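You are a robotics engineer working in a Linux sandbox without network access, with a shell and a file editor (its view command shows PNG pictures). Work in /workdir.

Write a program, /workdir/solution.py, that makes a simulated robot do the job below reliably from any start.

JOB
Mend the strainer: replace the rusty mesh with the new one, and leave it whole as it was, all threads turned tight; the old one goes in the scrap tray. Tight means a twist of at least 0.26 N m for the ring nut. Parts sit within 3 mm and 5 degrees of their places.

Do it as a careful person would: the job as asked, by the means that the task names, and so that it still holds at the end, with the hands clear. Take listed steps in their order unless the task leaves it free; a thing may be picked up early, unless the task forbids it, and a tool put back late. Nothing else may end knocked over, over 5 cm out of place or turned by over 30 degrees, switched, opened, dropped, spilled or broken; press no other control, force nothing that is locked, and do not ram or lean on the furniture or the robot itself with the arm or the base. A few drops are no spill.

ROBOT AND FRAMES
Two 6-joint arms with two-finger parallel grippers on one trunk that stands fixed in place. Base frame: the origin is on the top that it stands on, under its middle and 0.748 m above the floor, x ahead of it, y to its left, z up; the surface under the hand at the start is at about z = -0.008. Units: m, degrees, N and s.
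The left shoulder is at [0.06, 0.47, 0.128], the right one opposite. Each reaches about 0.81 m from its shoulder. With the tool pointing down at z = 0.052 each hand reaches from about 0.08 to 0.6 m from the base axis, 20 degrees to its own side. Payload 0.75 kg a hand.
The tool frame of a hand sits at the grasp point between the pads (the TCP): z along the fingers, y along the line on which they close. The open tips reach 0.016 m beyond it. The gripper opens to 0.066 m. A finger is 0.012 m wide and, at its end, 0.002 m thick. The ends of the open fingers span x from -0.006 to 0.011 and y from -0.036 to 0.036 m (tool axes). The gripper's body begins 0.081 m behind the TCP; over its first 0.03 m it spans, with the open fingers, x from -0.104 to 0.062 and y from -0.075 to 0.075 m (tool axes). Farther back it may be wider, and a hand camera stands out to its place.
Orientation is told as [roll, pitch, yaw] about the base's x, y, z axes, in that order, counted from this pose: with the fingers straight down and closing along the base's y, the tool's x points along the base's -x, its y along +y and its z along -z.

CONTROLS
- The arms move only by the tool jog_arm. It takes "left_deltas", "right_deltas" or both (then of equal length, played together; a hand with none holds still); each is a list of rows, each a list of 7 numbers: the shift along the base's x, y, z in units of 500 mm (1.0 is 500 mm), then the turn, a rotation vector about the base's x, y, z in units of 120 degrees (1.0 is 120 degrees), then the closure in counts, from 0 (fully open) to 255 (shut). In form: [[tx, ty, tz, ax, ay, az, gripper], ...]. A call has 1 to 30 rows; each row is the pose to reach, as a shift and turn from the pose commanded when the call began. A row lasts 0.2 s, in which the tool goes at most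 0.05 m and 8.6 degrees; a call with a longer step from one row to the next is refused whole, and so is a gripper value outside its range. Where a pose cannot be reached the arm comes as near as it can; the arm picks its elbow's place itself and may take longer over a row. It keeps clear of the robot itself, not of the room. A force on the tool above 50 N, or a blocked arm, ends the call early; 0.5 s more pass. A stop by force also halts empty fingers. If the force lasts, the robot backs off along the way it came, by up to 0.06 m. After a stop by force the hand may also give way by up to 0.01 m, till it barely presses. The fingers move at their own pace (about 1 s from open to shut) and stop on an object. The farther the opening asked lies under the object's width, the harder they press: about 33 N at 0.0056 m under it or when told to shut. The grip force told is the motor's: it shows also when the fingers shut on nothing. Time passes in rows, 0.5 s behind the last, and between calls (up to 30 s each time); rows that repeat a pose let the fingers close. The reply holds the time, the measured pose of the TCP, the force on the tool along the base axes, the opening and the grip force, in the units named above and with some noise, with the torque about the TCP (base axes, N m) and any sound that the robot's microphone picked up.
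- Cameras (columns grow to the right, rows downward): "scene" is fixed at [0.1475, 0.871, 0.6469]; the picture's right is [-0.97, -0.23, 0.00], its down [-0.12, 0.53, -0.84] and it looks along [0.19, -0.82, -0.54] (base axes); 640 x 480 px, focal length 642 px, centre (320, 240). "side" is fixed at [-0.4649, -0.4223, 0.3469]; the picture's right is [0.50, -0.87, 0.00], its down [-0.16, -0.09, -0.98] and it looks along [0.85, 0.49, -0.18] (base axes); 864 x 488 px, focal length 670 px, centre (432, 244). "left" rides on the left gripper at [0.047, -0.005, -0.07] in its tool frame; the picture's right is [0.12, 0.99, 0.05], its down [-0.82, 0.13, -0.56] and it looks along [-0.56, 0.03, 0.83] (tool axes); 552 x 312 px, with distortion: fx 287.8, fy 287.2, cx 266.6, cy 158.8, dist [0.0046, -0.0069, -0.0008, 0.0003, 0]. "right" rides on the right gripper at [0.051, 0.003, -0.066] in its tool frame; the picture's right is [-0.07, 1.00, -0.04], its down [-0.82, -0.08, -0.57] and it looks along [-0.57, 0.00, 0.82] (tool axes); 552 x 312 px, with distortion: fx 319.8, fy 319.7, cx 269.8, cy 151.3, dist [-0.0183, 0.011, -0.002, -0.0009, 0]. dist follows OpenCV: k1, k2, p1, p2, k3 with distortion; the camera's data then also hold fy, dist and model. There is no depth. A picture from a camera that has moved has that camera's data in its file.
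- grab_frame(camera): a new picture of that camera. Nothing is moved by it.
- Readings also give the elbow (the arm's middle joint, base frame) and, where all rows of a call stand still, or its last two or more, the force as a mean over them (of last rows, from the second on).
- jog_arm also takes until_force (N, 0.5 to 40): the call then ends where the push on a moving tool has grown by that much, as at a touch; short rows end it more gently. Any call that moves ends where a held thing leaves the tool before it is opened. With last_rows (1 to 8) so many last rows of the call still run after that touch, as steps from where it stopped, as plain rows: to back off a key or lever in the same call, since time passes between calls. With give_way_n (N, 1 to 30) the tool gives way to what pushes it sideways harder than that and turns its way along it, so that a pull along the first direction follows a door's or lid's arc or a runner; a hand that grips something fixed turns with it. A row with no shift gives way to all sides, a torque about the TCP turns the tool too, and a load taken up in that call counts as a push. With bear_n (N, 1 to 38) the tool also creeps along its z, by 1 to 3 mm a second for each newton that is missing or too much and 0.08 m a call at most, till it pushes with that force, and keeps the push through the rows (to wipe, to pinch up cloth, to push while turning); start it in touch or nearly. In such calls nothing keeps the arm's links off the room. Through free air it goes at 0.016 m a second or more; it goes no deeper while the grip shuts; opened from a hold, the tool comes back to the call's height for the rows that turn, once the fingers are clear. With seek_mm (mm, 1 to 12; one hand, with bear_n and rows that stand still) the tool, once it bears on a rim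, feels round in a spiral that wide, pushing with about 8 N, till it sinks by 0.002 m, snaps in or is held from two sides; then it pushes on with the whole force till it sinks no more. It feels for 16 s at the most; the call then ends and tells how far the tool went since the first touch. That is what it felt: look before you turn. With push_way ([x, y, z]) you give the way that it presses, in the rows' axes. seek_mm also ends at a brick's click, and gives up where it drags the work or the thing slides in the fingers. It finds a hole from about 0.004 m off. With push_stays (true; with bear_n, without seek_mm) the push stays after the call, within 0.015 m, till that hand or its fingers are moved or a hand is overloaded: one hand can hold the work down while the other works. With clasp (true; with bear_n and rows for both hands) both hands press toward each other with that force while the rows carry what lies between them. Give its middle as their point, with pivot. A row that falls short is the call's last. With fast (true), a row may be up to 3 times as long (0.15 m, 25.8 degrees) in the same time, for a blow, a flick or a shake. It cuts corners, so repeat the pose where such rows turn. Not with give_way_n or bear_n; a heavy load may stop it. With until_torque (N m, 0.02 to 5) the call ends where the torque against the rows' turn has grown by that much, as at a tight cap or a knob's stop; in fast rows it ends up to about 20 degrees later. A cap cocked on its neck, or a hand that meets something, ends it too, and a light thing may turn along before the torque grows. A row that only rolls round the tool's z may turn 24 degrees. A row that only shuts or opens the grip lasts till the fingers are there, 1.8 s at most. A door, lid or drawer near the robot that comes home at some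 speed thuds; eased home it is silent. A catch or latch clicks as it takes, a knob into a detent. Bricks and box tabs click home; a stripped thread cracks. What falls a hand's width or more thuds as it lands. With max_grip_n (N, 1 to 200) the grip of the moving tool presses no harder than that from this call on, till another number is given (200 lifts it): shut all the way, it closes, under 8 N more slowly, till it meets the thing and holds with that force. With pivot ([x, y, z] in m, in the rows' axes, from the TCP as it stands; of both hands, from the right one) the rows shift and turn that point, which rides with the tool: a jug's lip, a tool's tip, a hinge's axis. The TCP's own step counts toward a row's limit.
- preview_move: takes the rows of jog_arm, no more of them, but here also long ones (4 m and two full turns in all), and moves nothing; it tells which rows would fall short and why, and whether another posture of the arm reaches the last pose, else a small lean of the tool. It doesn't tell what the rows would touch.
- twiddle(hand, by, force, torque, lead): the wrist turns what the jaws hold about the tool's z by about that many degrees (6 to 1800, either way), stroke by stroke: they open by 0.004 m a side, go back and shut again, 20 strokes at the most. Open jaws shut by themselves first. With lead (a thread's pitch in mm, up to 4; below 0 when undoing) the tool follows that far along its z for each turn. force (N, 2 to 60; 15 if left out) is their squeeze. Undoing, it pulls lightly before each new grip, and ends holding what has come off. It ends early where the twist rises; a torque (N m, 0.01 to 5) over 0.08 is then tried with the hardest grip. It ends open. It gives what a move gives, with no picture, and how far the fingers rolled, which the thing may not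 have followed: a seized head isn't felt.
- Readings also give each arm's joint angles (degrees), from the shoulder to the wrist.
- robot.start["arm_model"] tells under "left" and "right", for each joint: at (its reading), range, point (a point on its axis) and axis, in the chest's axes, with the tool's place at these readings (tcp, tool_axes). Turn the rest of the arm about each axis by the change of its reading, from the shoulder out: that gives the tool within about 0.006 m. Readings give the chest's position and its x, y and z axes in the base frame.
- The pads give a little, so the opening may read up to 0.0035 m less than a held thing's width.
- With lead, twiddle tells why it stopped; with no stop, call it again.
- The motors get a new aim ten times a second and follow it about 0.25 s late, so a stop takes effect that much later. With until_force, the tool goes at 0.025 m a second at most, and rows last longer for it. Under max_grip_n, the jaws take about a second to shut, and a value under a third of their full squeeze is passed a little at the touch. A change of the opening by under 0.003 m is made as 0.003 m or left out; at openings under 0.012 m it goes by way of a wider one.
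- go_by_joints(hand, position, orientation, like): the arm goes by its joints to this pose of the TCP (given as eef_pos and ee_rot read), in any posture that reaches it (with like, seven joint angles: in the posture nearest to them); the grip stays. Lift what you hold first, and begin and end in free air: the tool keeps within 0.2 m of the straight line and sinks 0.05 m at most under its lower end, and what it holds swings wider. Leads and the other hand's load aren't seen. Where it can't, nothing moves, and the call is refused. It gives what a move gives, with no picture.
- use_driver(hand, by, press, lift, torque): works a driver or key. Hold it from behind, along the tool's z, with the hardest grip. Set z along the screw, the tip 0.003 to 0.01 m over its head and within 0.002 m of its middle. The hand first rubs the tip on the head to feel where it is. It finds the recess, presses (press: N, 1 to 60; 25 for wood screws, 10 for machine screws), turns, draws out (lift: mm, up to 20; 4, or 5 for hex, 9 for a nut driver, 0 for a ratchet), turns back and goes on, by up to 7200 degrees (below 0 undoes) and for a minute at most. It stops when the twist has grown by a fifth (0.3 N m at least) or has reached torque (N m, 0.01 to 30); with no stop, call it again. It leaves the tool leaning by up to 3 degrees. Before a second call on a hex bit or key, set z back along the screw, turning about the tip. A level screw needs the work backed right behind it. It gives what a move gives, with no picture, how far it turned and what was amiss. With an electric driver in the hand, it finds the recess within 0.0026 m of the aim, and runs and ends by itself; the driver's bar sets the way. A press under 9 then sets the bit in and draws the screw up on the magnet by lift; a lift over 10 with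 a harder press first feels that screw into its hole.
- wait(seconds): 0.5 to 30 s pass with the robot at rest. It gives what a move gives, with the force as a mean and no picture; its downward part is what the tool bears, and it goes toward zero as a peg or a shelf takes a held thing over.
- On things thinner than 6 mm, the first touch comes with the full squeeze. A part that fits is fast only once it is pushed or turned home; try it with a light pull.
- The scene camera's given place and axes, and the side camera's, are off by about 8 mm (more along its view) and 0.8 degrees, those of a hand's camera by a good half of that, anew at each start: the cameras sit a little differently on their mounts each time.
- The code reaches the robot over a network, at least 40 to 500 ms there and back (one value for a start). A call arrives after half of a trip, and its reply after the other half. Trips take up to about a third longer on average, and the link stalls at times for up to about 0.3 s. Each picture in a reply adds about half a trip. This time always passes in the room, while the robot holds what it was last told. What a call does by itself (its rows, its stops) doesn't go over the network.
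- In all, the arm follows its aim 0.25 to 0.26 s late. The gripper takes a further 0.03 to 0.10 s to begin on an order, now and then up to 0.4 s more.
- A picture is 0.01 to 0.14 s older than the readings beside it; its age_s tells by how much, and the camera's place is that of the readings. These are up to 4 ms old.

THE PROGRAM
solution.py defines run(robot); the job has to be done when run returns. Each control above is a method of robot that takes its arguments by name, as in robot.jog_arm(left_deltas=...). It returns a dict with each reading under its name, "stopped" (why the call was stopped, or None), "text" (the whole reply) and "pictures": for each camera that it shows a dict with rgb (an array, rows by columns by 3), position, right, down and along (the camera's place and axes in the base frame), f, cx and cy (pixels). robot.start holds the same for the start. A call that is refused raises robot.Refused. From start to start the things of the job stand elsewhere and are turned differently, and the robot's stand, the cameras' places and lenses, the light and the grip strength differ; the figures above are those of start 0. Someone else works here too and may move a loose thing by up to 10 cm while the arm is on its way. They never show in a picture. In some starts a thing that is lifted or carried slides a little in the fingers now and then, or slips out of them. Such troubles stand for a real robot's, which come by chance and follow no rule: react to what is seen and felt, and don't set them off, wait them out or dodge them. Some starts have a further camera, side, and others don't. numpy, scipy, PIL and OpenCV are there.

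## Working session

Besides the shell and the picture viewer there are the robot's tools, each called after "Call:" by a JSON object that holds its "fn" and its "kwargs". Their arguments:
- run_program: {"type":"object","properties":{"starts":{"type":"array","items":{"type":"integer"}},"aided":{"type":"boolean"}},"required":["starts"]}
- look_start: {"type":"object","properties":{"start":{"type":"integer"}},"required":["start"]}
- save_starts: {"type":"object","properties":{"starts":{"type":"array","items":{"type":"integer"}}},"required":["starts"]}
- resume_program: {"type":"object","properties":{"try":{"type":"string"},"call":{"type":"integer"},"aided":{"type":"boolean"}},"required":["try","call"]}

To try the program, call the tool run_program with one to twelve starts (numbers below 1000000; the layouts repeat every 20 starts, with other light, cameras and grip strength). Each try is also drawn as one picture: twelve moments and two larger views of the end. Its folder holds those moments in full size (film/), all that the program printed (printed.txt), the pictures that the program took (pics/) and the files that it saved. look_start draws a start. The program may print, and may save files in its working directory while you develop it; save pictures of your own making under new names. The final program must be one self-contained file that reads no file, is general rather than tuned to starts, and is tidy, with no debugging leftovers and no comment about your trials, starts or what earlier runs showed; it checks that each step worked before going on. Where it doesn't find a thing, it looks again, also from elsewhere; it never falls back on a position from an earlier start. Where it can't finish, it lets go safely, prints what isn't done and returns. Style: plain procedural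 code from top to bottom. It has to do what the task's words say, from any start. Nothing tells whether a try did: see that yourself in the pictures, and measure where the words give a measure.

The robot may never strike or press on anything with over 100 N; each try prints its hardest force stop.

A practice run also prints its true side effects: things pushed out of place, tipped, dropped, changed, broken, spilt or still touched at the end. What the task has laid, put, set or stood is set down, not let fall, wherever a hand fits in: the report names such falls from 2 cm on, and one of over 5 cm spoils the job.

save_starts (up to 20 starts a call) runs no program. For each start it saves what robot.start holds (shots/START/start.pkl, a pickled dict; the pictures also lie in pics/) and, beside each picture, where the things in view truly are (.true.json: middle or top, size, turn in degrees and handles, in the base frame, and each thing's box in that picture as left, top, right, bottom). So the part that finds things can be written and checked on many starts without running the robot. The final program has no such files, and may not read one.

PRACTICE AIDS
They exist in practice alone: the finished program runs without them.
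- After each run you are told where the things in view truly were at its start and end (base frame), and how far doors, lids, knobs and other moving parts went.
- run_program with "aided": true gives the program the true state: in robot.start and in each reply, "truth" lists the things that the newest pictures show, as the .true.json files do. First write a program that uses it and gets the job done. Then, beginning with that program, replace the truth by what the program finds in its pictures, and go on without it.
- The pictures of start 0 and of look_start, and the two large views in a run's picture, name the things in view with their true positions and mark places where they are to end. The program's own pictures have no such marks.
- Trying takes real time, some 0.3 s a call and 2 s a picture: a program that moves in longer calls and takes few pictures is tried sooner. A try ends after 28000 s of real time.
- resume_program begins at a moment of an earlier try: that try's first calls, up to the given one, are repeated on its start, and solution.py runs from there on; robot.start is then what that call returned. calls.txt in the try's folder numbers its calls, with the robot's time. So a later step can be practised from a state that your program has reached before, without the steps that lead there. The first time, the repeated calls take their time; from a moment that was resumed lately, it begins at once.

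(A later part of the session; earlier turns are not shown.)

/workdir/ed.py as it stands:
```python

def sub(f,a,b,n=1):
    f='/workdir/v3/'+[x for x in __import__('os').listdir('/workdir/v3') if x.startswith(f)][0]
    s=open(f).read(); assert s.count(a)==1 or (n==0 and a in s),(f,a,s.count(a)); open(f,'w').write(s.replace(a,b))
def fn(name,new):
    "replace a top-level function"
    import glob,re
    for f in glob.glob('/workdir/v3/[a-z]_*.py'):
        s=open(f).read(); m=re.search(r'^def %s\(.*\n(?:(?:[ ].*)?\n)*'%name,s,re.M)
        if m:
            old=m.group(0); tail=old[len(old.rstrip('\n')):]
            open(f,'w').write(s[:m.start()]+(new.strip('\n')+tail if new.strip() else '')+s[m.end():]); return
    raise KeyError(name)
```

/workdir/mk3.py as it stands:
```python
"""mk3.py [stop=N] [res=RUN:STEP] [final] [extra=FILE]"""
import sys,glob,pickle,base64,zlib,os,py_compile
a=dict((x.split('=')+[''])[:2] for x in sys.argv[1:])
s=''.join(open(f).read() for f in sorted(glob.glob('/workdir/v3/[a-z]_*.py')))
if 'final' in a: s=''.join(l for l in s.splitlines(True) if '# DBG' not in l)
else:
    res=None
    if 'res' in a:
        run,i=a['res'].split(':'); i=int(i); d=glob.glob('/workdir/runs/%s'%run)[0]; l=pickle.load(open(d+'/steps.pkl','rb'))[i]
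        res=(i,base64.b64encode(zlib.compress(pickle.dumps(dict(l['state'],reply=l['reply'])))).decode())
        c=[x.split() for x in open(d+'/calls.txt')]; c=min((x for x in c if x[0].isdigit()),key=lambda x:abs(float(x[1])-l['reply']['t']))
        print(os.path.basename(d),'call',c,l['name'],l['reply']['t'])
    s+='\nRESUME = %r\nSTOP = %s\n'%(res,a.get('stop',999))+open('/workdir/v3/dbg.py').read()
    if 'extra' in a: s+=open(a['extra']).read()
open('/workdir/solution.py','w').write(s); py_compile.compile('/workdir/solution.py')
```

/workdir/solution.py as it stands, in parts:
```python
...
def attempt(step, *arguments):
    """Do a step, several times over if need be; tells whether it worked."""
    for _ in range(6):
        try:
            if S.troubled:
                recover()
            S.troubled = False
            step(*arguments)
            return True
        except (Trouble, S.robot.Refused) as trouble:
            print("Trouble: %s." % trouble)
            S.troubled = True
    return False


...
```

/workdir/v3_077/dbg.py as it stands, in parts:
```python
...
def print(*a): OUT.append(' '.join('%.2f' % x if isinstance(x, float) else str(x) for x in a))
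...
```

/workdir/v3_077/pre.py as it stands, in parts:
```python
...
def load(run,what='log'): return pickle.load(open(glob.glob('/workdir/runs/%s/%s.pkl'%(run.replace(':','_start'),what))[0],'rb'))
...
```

```bash
cd /workdir && cat v3/dbg.py; cat v3/c_shapes.py; grep -c "missed the plug" runs/078_*/out.txt; python3 - <<'E'
import pickle
m=pickle.load(open('runs/078_start514/moves.pkl','rb'))
print(len(m), type(m[0]), m[0] if not isinstance(m[0],dict) else m[0].keys())
E
```

```text
import pickle, copy, sys, zlib, base64, traceback
np.set_printoptions(suppress=True, precision=1, linewidth=200)
LOG, MOVES, STEPS, TRUTH, CALLS = [], [], [], {}, [0]
def _who():
    f, o = sys._getframe(2), []
    while f and f.f_code.co_name not in ('attempt', 'run'):
        if not f.f_code.co_name.startswith(('_', '<')): o.append(f.f_code.co_name)
        f = f.f_back
    return '/'.join(o[::-1])
def _state(): return copy.deepcopy({k: x for k, x in vars(S).items() if k not in ('robot', 'reply')})
def _reply(): return {k: x for k, x in S.reply.items() if k not in ('pictures', 'truth', 'arm_model')}
def _truth(r):
    for t in r.get('truth') or []: TRUTH[t['name']] = dict(t, t=r.get('t'))
def look(hand):
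    r = S.robot.grab_frame(camera=hand); _truth(r)
    v = make_view(hand, r['pictures'][hand], opening(hand))
    pic = dict(v.picture); pic['rgb'] = cv2.imencode('.jpg', pic['rgb'], [cv2.IMWRITE_JPEG_QUALITY, 97, cv2.IMWRITE_JPEG_SAMPLING_FACTOR, cv2.IMWRITE_JPEG_SAMPLING_FACTOR_444])[1]
    LOG.append(dict(hand=hand, picture=pic, width=opening(hand), truth=r.get('truth'), reply=_reply(), tag=_who(), state=_state(), fits=[], move=len(MOVES)))
    v.log = LOG[-1]
    return v
_track = track
def track(view, stack, origin, axes, spread, pivot=0.0):
    f = _track(view, stack, origin, axes, spread, pivot)
    if hasattr(view, 'log'): view.log['fits'].append(dict(by=_who().split('/')[-1], stack=dict(stack), guess=origin, origin=f.origin, axes=f.axes, score=f.score, seen=f.seen, eye=view.eye, cam=view.axes))
    return f
_play = play
def play(hand, poses):
    q0, l0, a0 = read_joints(hand), lead(hand), S.aim[hand][0]
    try: _play(hand, poses)
    finally:
        MOVES.append(dict(hand=hand, q0=q0, l0=l0, q1=read_joints(hand), l1=lead(hand), n=len(poses), t=S.reply['t'], F=S.reply[hand + '_contact_force'], T=S.reply[hand + '_ft_torque'], tw=twist(hand), by=_who(), w=opening(hand), heard=S.reply.get('heard'), stopped=S.reply['stopped'], p=place(hand), R=tool_axes(hand), head=S.head.get(hand), aim=S.aim[hand][0], foot=held_pose(hand)[0] if S.held[hand] else None))
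        if S.reply['stopped'] or S.reply.get('heard'): print('   !!', S.reply['t'], hand, _who(), S.reply['stopped'], S.reply.get('heard'))
_attempt = attempt
def attempt(step, *arguments):
    STEPS.append(dict(state=_state(), reply=_reply(), look=len(LOG), move=len(MOVES), name=step.__name__, args=arguments))
    if RESUME and len(STEPS) <= RESUME[0]: return True
    if len(STEPS) > STOP: raise SystemError('stop')
    print('#%d' % (len(STEPS) - 1), step.__name__, *arguments[:2], 't', S.reply['t'], 'L', len(LOG), 'M', len(MOVES))
    return _attempt(step, *arguments)
_begin = begin
def begin(robot):
    if RESUME: vars(S).update(pickle.loads(zlib.decompress(base64.b64decode(RESUME[1])))); S.robot = robot
    else: _begin(robot)
_run = run
_print = print
OUT = []
def print(*a): OUT.append(' '.join('%.2f' % x if isinstance(x, float) else str(x) for x in a))
def run(robot):
    try: _run(robot)
    except Exception: OUT.append('END ' + (traceback.format_exc()[-500:] if sys.exc_info()[0] is not SystemError else ""))
    finally:
        for n, x in (('log', LOG), ('moves', MOVES), ('steps', STEPS)): pickle.dump(x, open(n + '.pkl', 'wb'))
        open('out.txt', 'w').write('\n'.join(OUT) + '\n')
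        _print('\n'.join(o[:300] for o in OUT if o.startswith(('Trouble', 'END', 'Not done'))), 'steps', len(STEPS), 't', S.reply['t'], 'L', len(LOG), 'M', len(MOVES))

# Each part as rims (radius, height, points), flanks (radius, from, to, points) and opaque cylinders, from its foot up.
SHAPES = {
    "head": dict(rims=[], flanks=[], solids=[(22.5, 40, 56)]),
    "neck": dict(rims=[(20.1, 56.2, 48), (22.9, 56.4, 48), (26.8, 41.2, 40)], flanks=[], solids=[]),
    "post": dict(rims=[(6.7, 60.4, 24)], flanks=[], solids=[(8.2, 46, 58.5)]),
    "mesh": dict(rims=[(12.5, 54.5, 36), (8.6, 54, 28), (12.5, 0.4, 36), (8.6, 1, 28)], flanks=[(12.5, 0, 55, 12)], solids=[(12.4, 1, 54)]),
    "mesh end": dict(rims=[(12.5, 0.6, 36), (8.6, 1, 28), (12.5, 5, 36)], flanks=[(12.5, 0, 40, 14)], solids=[(12.4, 1, 54)]),
    "plug": dict(rims=[(14.5, 9, 48), (13.6, 11, 32), (6.5, 22, 24)], flanks=[], solids=[(14.5, 8, 9), (6.5, 9, 22)]),
    "bare plug": dict(rims=[(8, 0.3, 24), (14.3, 8.3, 32), (14.3, 10.7, 32), (6.7, 21.6, 20)], flanks=[(8.2, 0, 8, 5), (7.1, 11, 22, 7)],
                      solids=[(8, 0.3, 8.3), (14.3, 8.3, 10.7), (6.7, 10.7, 21.6)]),
    "upturned plug": dict(rims=[(6.7, 0.4, 20), (14.3, 11.3, 32), (14.3, 13.7, 32), (8, 21.7, 24)], flanks=[(7.1, 0, 11, 7), (8.2, 14, 22, 5)],
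                          solids=[(6.7, 0.4, 11.3), (14.3, 11.3, 13.7), (8, 13.7, 21.7)]),
    "bowl": dict(rims=[(9.1, 83.7, 36), (5.1, 94.2, 20), (3.7, 95.7, 20)], flanks=[(5.2, 85, 94, 5)],
                 solids=[(9.1, 79.6, 83.7), (5, 83.7, 94.2), (17, 10, 76)]),
    "ring": dict(rims=[(28.4, 19.2, 72), (20.6, 19.2, 48), (28.4, 0.3, 48)], flanks=[], solids=[(28.4, 0.3, 19.2)]),
    "knob": dict(rims=[(24.1, 12.1, 48), (21.6, 16.2, 48), (24.1, -0.5, 48)], flanks=[(24.1, 0, 12, 4)],
                 solids=[(24.1, -0.5, 12.1), (21.6, 12.1, 16.2)]),
}
SEATS = {"head": 0, "neck": 0, "post": 0, "mesh": 46, "plug": 93, "bowl": 50, "ring": 46.8, "knob": 134}

# What shows on the head as it is built up.
BARE, MESHED, PLUGGED, WHOLE = range(4)
STAGES = [("neck", "post"), ("neck", "mesh"), ("neck", "mesh", "plug"), ("ring", "bowl", "knob")]


def set_stage(stage):
    S.stage, S.stack = stage, {name: SEATS[name] for name in ("head", *STAGES[stage])}


def describe(shape, stage, colour, patch, radius, height, hold, width, gape, draw, gates, push, stack=None, carried=None):
    """stage: what it makes of the head; patch: circles (radius, height) on which its colour shows; hold: height of the grip;
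    width, gape: openings that hold it and pass it; draw: lift that frees it from the head;
    gates: tight places on its way down (height over its seat before and behind, sideways play, step);
    push: force that takes it home; stack, carried: what belongs to it when it stands and when it hangs."""
    stack, carried = stack or {shape: 0}, carried or {shape: 0}
    return types.SimpleNamespace(**locals())


# The bowl takes its last gate in one step, since its nut rattles when it hangs right at the start of the thread.
PARTS = {
    "bowl": describe("bowl", WHOLE, "red", [(17, 100)], 29, 100, 43, 38, WIDE, 83, [(60, 48, 2.5, 2), (18, 4, 1.5, 15)], 14,
                     {"bowl": 0, "ring": 0, "knob": 84}, {"bowl": 0, "ring": -3, "knob": 84}),
    "plug": describe("plug", PLUGGED, "blue", [(9, 7), (9, 13)], 15, 23, 33, 13.6, 40, 30, [(14, 7.5, 1, 2)], 24),
    "old mesh": describe("mesh", MESHED, "rust", [(8, 16), (8, 33)], 13, 55, 40, 23.4, 48, 30, [(19, 6, 1, 2)], 8),
    "new mesh": describe("mesh", MESHED, "white", [(8, 25), (10.6, 54)], 13, 55, 40, 23.4, 48, 30, [(19, 6, 1, 2)], 8),
}

# Parts that have fallen over: the shapes that they show, each with how far its axis is from upright,
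# their patch then, and the share of it that has to have their colour.
LYING = {
    "mesh": types.SimpleNamespace(slants={"mesh": 90}, patch=[(8, 16), (8, 39)], share=0.7),
    "plug": types.SimpleNamespace(slants={"bare plug": 51, "upturned plug": 58}, patch=[(5, 2), (12, 10), (12, 12), (5, 20)], share=0.85),
}
runs/078_start323/out.txt:0
runs/078_start331/out.txt:1
runs/078_start334/out.txt:0
runs/078_start338/out.txt:0
runs/078_start401/out.txt:1
runs/078_start402/out.txt:2
runs/078_start405/out.txt:0
runs/078_start514/out.txt:1
636 <class 'dict'> dict_keys(['hand', 'q0', 'l0', 'q1', 'l1', 'n', 't', 'F', 'T', 'tw', 'by', 'w', 'heard', 'stopped', 'p', 'R', 'head', 'aim', 'foot'])
```

```bash
cd /workdir && cat v3/a_motion.py
```

```text
import itertools
import types

import cv2
import numpy as np
from scipy.optimize import least_squares
from scipy.spatial.transform import Rotation

# Lengths are in millimetres and angles in degrees throughout.
HANDS = ("left", "right")
OTHER, SIDE = {"left": "right", "right": "left"}, {"left": 1, "right": -1}
JOINTS = [0, 1, 3, 4, 5, 6]
DOWN = np.diag([-1.0, 1.0, -1.0])
UP = np.array([0.0, 0.0, 1.0])
WRIST_REACH = 597.0
WIDE = 66.0

# A joint's aim leads its reading by its sag, and by its friction in the way that it runs.
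SAG = np.array([0, -1.2, -0.46, 0, 0, 0])
FRICTION = np.array([0.12, 1.05, 0.32, 0.05, 0.13, 0.12])
STIFFNESS = np.array([750, 4600, 4000, 180, 650, 180])  # N mm for each degree of lead

S = types.SimpleNamespace()


class Trouble(Exception):
    """A step went wrong."""


# ---------------------------------------------------------------- geometry

def turn(vector):
    return Rotation.from_rotvec(vector, degrees=True).as_matrix()


def turn_of(matrix):
    return Rotation.from_matrix(matrix).as_rotvec(degrees=True)


def about_z(angle):
    return turn([0, 0, angle])


def norm(vector):
    return float(np.linalg.norm(vector))


def wrap(angle, period=360):
    return (angle + period / 2) % period - period / 2


def bearing(vector):
    return float(np.degrees(np.arctan2(vector[1], vector[0])))


def spots_round(middle, circles, first=0.0):
    """Places on level circles (radius, count), each from this bearing on."""
    return [middle + radius * about_z(first + 360 * index / count)[:, 0] for radius, count in circles for index in range(count)]


def turn_onto(a, b):
    """The shortest turn that takes one direction to another."""
    axis = np.cross(a, b)
    return turn(axis * np.degrees(np.arctan2(norm(axis), a @ b)) / max(norm(axis), 1e-9))


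def posture(yaw, tilt=0.0):
    """Tool axes: fingers down, tilted forward toward the yaw, with the camera behind them."""
    return about_z(yaw) @ turn([0, -tilt, 0]) @ DOWN


def yaw_of(R):
    return bearing(R[:, 1]) - 90


# ---------------------------------------------------------------- arm model

def arm_model(start, hand):
    data = start["arm_model"][hand]
    chest = np.array(start["chest position"])
    axes = np.array(data["axis"])[JOINTS]
    return types.SimpleNamespace(
        at=np.array(data["at"])[JOINTS],
        points=(np.array(data["point"])[JOINTS] + chest) * 1000,
        axes=axes / np.linalg.norm(axes, axis=1)[:, None],
        tcp=(np.array(data["tcp"]) + chest) * 1000,
        tool=Rotation.from_matrix(np.array(data["tool_axes"]).T).as_matrix())


def forward(hand, angles):
    """Tool place, tool axes and Jacobian (per radian) at these joint angles."""
    arm = S.arm[hand]
    R, t, axes, points = np.eye(3), np.zeros(3), [], []
    for axis, point, step in zip(arm.axes, arm.points, turn(arm.axes * (angles - arm.at)[:, None])):
        axes.append(R @ axis)
        points.append(R @ point + t)
        t, R = t + R @ (point - step @ point), R @ step
    p = R @ arm.tcp + t
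    return p, R @ arm.tool, np.hstack([np.cross(axes, p - np.array(points)), axes]).T


def inverse(hand, p, R, angles):
    angles = np.array(angles, float)
    weight = np.array([1, 1, 1, 1000, 1000, 1000.0])
    for _ in range(40):
        p0, R0, J = forward(hand, angles)
        error = np.r_[p - p0, np.radians(turn_of(R @ R0.T))] * weight
        if np.abs(error).max() < 0.005:
            break
        J = J * weight[:, None]
        step = np.degrees(np.linalg.solve(J.T @ J + np.eye(6), J.T @ error))
        angles += step * min(1, 15 / max(np.abs(step).max(), 1e-9))
    return angles


def shoulder(hand):
    return S.arm[hand].points[1]


def outward(hand, p):
    return bearing(p - shoulder(hand))


def stretch(hand, p, R=DOWN):
    """Distance from the shoulder to the wrist with the tool at this pose."""
    arm = S.arm[hand]
    length = (arm.tcp - arm.points[4]) @ arm.tool[:, 2]
    return norm(p - length * R[:, 2] - shoulder(hand))


# ---------------------------------------------------------------- readings

def read_pose(hand):
    angles = S.reply[hand + "_ee_rot"]
    return np.array(S.reply[hand + "_eef_pos"]) * 1000, Rotation.from_euler("xyz", angles, degrees=True).as_matrix() @ DOWN


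def read_joints(hand):
    return inverse(hand, *read_pose(hand), np.array(S.reply[hand + "_joint angles"])[JOINTS])


def place(hand):
    return read_pose(hand)[0]


def opening(hand):
    return S.reply[hand + "_width"] * 1000


def support(hand):
    """Upward force on the tool."""
    return S.reply[hand + "_contact_force"][2]


def twist(hand):
    """Torque about the tool's axis, anticlockwise seen from above."""
    return -read_pose(hand)[1][:, 2] @ S.reply[hand + "_ft_torque"]


def wrist(hand):
    """How far the wrist is rolled from its middle, anticlockwise seen from above."""
    angles = read_joints(hand)
    return angles[5] * np.sign(forward(hand, angles)[2][5, 5])


def lean(hand, p):
    """How the hand truly leans from its reading; that swings with the arm."""
    swing = about_z(outward(hand, p))
    return swing @ S.lean[hand] @ swing.T


def as_true(hand, p, R):
    return lean(hand, p) @ R @ about_z(S.skew[hand])


def as_read(hand, p, R):
    return lean(hand, p).T @ R @ about_z(-S.skew[hand])


def tool_axes(hand):
    return as_true(hand, *read_pose(hand))


# ---------------------------------------------------------------- moving

def fell_short():
    return "out of reach" in S.reply["text"]


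def lead(hand):
    angles = read_joints(hand)
    return inverse(hand, *S.aim[hand], angles) - angles


def play(hand, poses):
    """Aim the hand at these poses, one row each, and note how much of each joint's friction is taken up."""
    angles, extra = read_joints(hand), lead(hand)
    for first in range(0, len(poses), 30):
        p0, R0 = S.aim[hand]
        part = poses[first:first + 30]
        rows = [[*((p - p0) / 500).tolist(), *(turn_of(R @ R0.T) / 120).tolist(), S.closure[hand]] for p, R in part]
        S.reply = S.robot.jog_arm(**{hand + "_deltas": rows})
        S.aim[hand] = part[-1]
        if S.reply["stopped"]:
            S.aim[hand] = forward(hand, read_joints(hand) + 0.3 * SAG)[:2]
            raise Trouble("the %s arm was stopped: %s" % (hand, S.reply["stopped"]))
        if fell_short():
            S.aim[hand] = forward(hand, read_joints(hand) + SAG + S.strain[hand])[:2]
            return
    moved = read_joints(hand) - angles
    strained = np.clip(S.strain[hand] + lead(hand) - extra, -FRICTION, FRICTION)
    S.strain[hand] = np.where(np.abs(moved) > np.maximum(0.07, FRICTION / 4), np.sign(moved) * FRICTION, strained)


def glide(hand, p, R, step=30.0):
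    """Go straight to a pose (R: true axes), giving each joint the lead that it needs."""
    p = np.array(p, float)
    R = as_read(hand, p, R)
    if stretch(hand, p, R) > WRIST_REACH:
        raise Trouble("a pose is out of reach")
    p0, R0 = read_pose(hand)
    swing = turn_of(R @ R0.T)
    count = int(max(1, np.ceil(norm(p - p0) / step), np.ceil(norm(swing) / 6)))
    mark = angles = read_joints(hand)
    strain, aims = S.strain[hand], []
    for part in np.arange(1, count + 1) / count:
        before, angles = angles, inverse(hand, p0 + part * (p - p0), turn(part * swing) @ R0, angles)
        runs = np.abs(angles - mark) > 0.12
        strain, mark = np.where(runs, np.sign(angles - mark) * FRICTION, strain), np.where(runs, angles, mark)
        aims += [angles + SAG + strain] if aims else [before + SAG + strain, angles + SAG + strain]
    poses = [S.aim[hand]]
    for aim in aims:
        (pa, Ra), (pb, Rb, _) = poses[-1], forward(hand, aim)
        swing = turn_of(Rb @ Ra.T)
        count = int(max(1, np.ceil(norm(pb - pa) / 48), np.ceil(norm(swing) / 8.3)))
        poses += [(pa + part * (pb - pa), turn(part * swing) @ Ra) for part in np.arange(1, count + 1) / count]
    play(hand, poses[1:] + poses[-1:])
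    S.strain[hand] = strain
    S.aim[hand] = forward(hand, read_joints(hand) + 0.88 * lead(hand) + 0.12 * (SAG + strain))[:2]


def tip(hand):
    """The point that has to be placed, in the tool's axes."""
    return S.held[hand].origin if S.held[hand] else np.zeros(3)


def miss(hand, p, R):
    return place(hand) - p + (tool_axes(hand) - R) @ tip(hand)


def creep(hand, p, R):
    """One short step toward a pose; rather than reverse the sticky shoulder, the tool pitches a little."""
    angles = read_joints(hand)
    step = inverse(hand, p, as_read(hand, p, R), angles) - angles
    _, axes, J = forward(hand, angles)
    pitch = np.linalg.pinv(J) @ np.r_[np.cross(axes @ tip(hand), J[3:, 1]), J[3:, 1]]
    if abs(step[1]) < 0.6 * abs(pitch[1]) and np.sign(step[1]) * S.strain[hand][1] < FRICTION[1] / 2:
        step -= pitch * step[1] / pitch[1]
    uptake = np.where(np.abs(step) > 0.05, np.sign(step) * FRICTION - S.strain[hand], 0)
    play(hand, [forward(hand, angles + lead(hand) + step + uptake)[:2]] * 2)


def settle(hand, p, R, across=0.7, height=1.5):
    """Move until the reading is at the pose."""
    for _ in range(7):
        off, askew = miss(hand, p, R), norm(turn_of(tool_axes(hand) @ R.T))
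        if norm(off[:2]) < across and abs(off[2]) < height and askew < 1:
            return
        if norm(off) > 8 or askew > 2.5 or abs(support(hand)) > 6:
            glide(hand, p, R, 10)
        else:
            creep(hand, p, R)


def nudge(hand, rise=0.0, rows=2):
    """Raise or lower the aim, whatever the tool meets."""
    p, R = S.aim[hand]
    play(hand, [(p + rise * UP, R)] * rows)


def feel(hand, p, R, force, step=2.0):
    """Creep straight down to a place; tells whether this force held the tool up before it."""
    for _ in range(int((place(hand)[2] - p[2]) / step + force + 8)):
        height = place(hand)[2]
        if support(hand) > 5:
            nudge(hand, -max(1.5, (force - support(hand)) / 4))
        else:
            creep(hand, np.r_[p[:2], max(height - step, p[2] - 2)], R)
        if place(hand)[2] < p[2]:
            return False
        if support(hand) > force + 8 * max(0, height - place(hand)[2] - 0.6):
            return True
    return support(hand) > 5


def ease(hand):
    """Stop pushing or pulling."""
    for _ in range(5):
        if abs(support(hand) - 1) > 3.5:
            nudge(hand, (support(hand) - 1) / 2.5)


def grip(hand, width):
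    """Set the opening and read it; that reading, not a stop for a lost hold, tells what the fingers have met."""
    S.closure[hand] = int(round(255 * (1 - width / WIDE)))
    try:
        nudge(hand)
    except Trouble as trouble:
        if "left the tool" not in str(trouble):
            raise
        rest(hand)
    return opening(hand)


def rest(hand):
    """Aim the joints at where they are, so that the tool neither pushes nor creeps on."""
    play(hand, [forward(hand, read_joints(hand) + SAG)[:2]])
    S.strain[hand] = np.zeros(6)


def roll(hand, angle, step=20.0, rise=0.0, press=0.0):
    """Turn the wrist alone, anticlockwise seen from above; first press straight down so many newtons harder."""
    angles = read_joints(hand)
    J = forward(hand, angles)[2]
    start = angles + lead(hand) - press * J[2] / STIFFNESS
    change = np.degrees(np.linalg.pinv(J)[:, 2] * rise)
    change[5] += angle * np.sign(J[5, 5])
    parts = np.linspace(0, 1, 1 + int(max(1, np.ceil(abs(angle) / step))))
    play(hand, [forward(hand, start + part * change)[:2] for part in parts])
```

```bash
cd /workdir && python3 - <<'E'
import pickle, numpy as np
np.set_printoptions(suppress=True, precision=1, linewidth=200)
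for s in (514,331,401,402):
    m=pickle.load(open('runs/078_start%d/moves.pkl'%s,'rb'))
    print(s)
    for i,x in enumerate(m):
        if 'hand_over/seize' in x['by'] or 'hand_over/creep' in x['by']:
            print('  ',i,x['by'][-30:],x['hand'],round(x['w'],1),x['F'],x['p'])
E
grep -n -B5 "missed the plug" runs/078_start40[12]/out.txt | cut -c1-120
```

```text
514
   215 esh/hand_over/seize/grip/nudge right 23.0 [-1.9, -4.5, 0.6] [188.9  21.6 258.7]
   558 over/set_aside/hand_over/creep right 21.4 [-2.1, -14.3, -1.8] [191.4   4.7 254.8]
   559 ide/hand_over/seize/grip/nudge right 19.8 [-0.5, -12.5, -1.1] [191.4   4.7 254.3]
   560 ide/hand_over/seize/grip/nudge right 39.0 [-1.9, -14.9, 4.3] [192.1   4.9 258.7]
   591 over/set_aside/hand_over/creep right 20.8 [-1.5, -14.0, 1.5] [191.7   3.2 259.5]
   592 ide/hand_over/seize/grip/nudge right 14.1 [-1.9, -14.3, -0.5] [191.7   3.8 257.2]
331
   198 esh/hand_over/seize/grip/nudge right 23.7 [-2.0, -3.9, 0.3] [211.2  11.  271. ]
   317 over/set_aside/hand_over/creep right 20.0 [-0.9, -10.5, -0.9] [215.   -7.7 265.8]
   318 ide/hand_over/seize/grip/nudge right 20.0 [-0.5, -10.8, 0.3] [215.1  -7.7 265.8]
   319 ide/hand_over/seize/grip/nudge right 39.8 [-0.9, -4.9, -0.7] [214.5  -6.6 263.2]
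   337 over/set_aside/hand_over/creep right 21.4 [-1.6, -5.7, -0.2] [209.8  -8.3 268.2]
   338 ide/hand_over/seize/grip/nudge right 13.8 [-2.3, -5.3, 0.9] [210.2  -7.9 268.6]
   541 over/set_aside/hand_over/creep right 20.9 [-1.4, -16.3, -0.9] [211.8  -7.6 266. ]
   542 ide/hand_over/seize/grip/nudge right 13.8 [-2.6, -13.7, -0.4] [212.2  -6.9 267.1]
401
   204 esh/hand_over/seize/grip/nudge right 23.8 [-0.8, -6.4, -0.4] [226.8   5.1 270. ]
   304 over/set_aside/hand_over/creep right 21.5 [-2.5, -19.6, -1.0] [230.5 -13.7 268. ]
   305 ide/hand_over/seize/grip/nudge right 13.3 [-2.6, -15.9, -0.3] [230.6 -12.9 266.8]
   443 over/set_aside/hand_over/creep right 21.6 [-1.8, -20.8, -1.9] [231.4 -14.7 263.8]
   444 ide/hand_over/seize/grip/nudge right 19.6 [-2.1, -18.6, 0.1] [231.7 -14.6 262.9]
   445 ide/hand_over/seize/grip/nudge right 38.9 [-1.8, -18.9, 3.0] [232.9 -13.8 266.9]
   463 over/set_aside/hand_over/creep right 20.7 [-2.1, -17.5, -1.4] [229.8 -17.  263.2]
   464 ide/hand_over/seize/grip/nudge right 13.9 [-2.2, -17.5, 0.1] [230.  -16.5 264. ]
402
   191 esh/hand_over/seize/grip/nudge right 23.8 [-1.1, -4.4, 0.0] [196.9  22.3 254.2]
   309 over/set_aside/hand_over/creep right 20.4 [-2.0, -12.0, 1.1] [196.7  -3.4 250.1]
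   310 ide/hand_over/seize/grip/nudge right 19.0 [-1.2, -12.4, 0.8] [197.   -3.4 249.8]
   311 ide/hand_over/seize/grip/nudge right 39.1 [-1.7, -13.2, 3.8] [198.8  -2.7 252.8]
   332 over/set_aside/hand_over/creep right 20.7 [-1.6, -25.9, -0.9] [201.    1.7 254. ]
   333 ide/hand_over/seize/grip/nudge right 19.0 [-2.6, -25.2, -0.9] [201.2   1.9 254.3]
   334 ide/hand_over/seize/grip/nudge right 39.4 [-1.0, -19.5, -5.5] [201.8   3.  248.3]
   358 over/set_aside/hand_over/creep right 20.4 [-2.7, -15.7, 0.6] [196.6   1.3 249.9]
   359 ide/hand_over/seize/grip/nudge right 13.6 [-2.0, -15.7, 0.3] [197.6   1.7 250.4]
   519 over/set_aside/hand_over/creep right 21.1 [-2.3, -19.1, -0.2] [199.5   2.7 253.6]
   520 ide/hand_over/seize/grip/nudge right 13.9 [-2.0, -20.5, 0.5] [200.3   3.2 252.3]
runs/078_start401/out.txt-53-Trouble: the plug stood upside down.
runs/078_start401/out.txt-54-apart -50 0.31 [-7.8 -2.6 44.4]
runs/078_start401/out.txt-55-apart -30 0.31 [-2.6 -2.3 31.7]
runs/078_start401/out.txt-56-apart -20 0.27 [-1.1 -0.7 18.8]
runs/078_start401/out.txt-57-apart -15 0.28 [ 2.4 -1.8 10.7]
runs/078_start401/out.txt:58:Trouble: the fingers missed the plug.
--
runs/078_start402/out.txt-37-apart -50 0.30 [-9.  -0.6 37.1]
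runs/078_start402/out.txt-38-apart -50 0.31 [-14.6  -1.3  53.5]
runs/078_start402/out.txt-39-apart -30 0.30 [-0.1  0.5 26.5]
runs/078_start402/out.txt-40-apart -20 0.31 [ 1.6  1.3 14.7]
runs/078_start402/out.txt-41-apart -15 0.31 [-0.1  1.4 13.9]
runs/078_start402/out.txt:42:Trouble: the fingers missed the plug.
runs/078_start402/out.txt-43-apart -50 0.28 [-25.   -1.2  66.8]
runs/078_start402/out.txt-44-apart -50 0.32 [-13.6  -1.7  46.2]
runs/078_start402/out.txt-45-apart -30 0.31 [ 2.7  2.4 26.8]
runs/078_start402/out.txt-46-apart -20 0.30 [-0.9 -0.7 20. ]
runs/078_start402/out.txt-47-apart -15 0.30 [ 0.6 -0.1 15.5]
runs/078_start402/out.txt:48:Trouble: the fingers missed the plug.
```

```bash
cd /workdir && python3 - <<'E'
from ed import *
sub('g_','''tells whether it worked."""
    for _ in range(6):''','''tells whether it worked."""
    for _ in range(8):''')
E
python3 mk3.py final && python3 lint.py; wc -l solution.py; grep -n "print(\|open(\|pickle\|truth\|DBG" solution.py; echo ---; grep -n "#" solution.py | cut -c1-170; echo ---; diff final_077.py solution.py | grep -c '^[<>]'; cp solution.py final_079.py; cp -r v3 v3_079
```

```text
unused top ['run']
unused describe {'width', 'radius', 'draw', 'colour', 'push', 'patch', 'gape', 'gates', 'hold', 'stage', 'height'}
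attrs never read []
1942 solution.py
1741:                    print("The ring nut is tightened with %.2f N m." % (twist(hand) - np.median(idle)))
1917:            print("Trouble: %s." % trouble)
1939:            print("Not done: %s." % text)
1942:        print("Not done: take the hands clear.")
---
9:# Lengths are in millimetres and angles in degrees throughout.
18:# A joint's aim leads its reading by its sag, and by its friction in the way that it runs.
21:STIFFNESS = np.array([750, 4600, 4000, 180, 650, 180])  # N mm for each degree of lead
30:# ---------------------------------------------------------------- geometry
76:# ---------------------------------------------------------------- arm model
131:# ---------------------------------------------------------------- readings
184:# ---------------------------------------------------------------- moving
331:# ---------------------------------------------------------------- cameras
363:# Three edges of a finger in the tool's axes, and the part of each that the camera sees.
496:# ---------------------------------------------------------------- edge models
673:# Each part as rims (radius, height, points), flanks (radius, from, to, points) and opaque cylinders, from its foot up.
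693:# What shows on the head as it is built up.
711:# The bowl takes its last gate in one step, since its nut rattles when it hangs right at the start of the thread.
720:# Parts that have fallen over: the shapes that they show, each with how far its axis is from upright,
721:# their patch then, and the share of it that has to have their colour.
728:# ---------------------------------------------------------------- getting about
730:# The hand as boxes in the tool's axes: x from and to, half width beyond the half opening or in all, height over the TCP.
734:# The robot's mast, which leans back, and its foot as upright cylinders (place, radius, top).
848:# ---------------------------------------------------------------- finding things
1219:# ---------------------------------------------------------------- handling parts
1224:# How a part is held: fit to go on the head, so that the other hand has to take it over, or across the plug's disc.
1544:# ---------------------------------------------------------------- the ring nut
1766:# ---------------------------------------------------------------- the job
---
97
```

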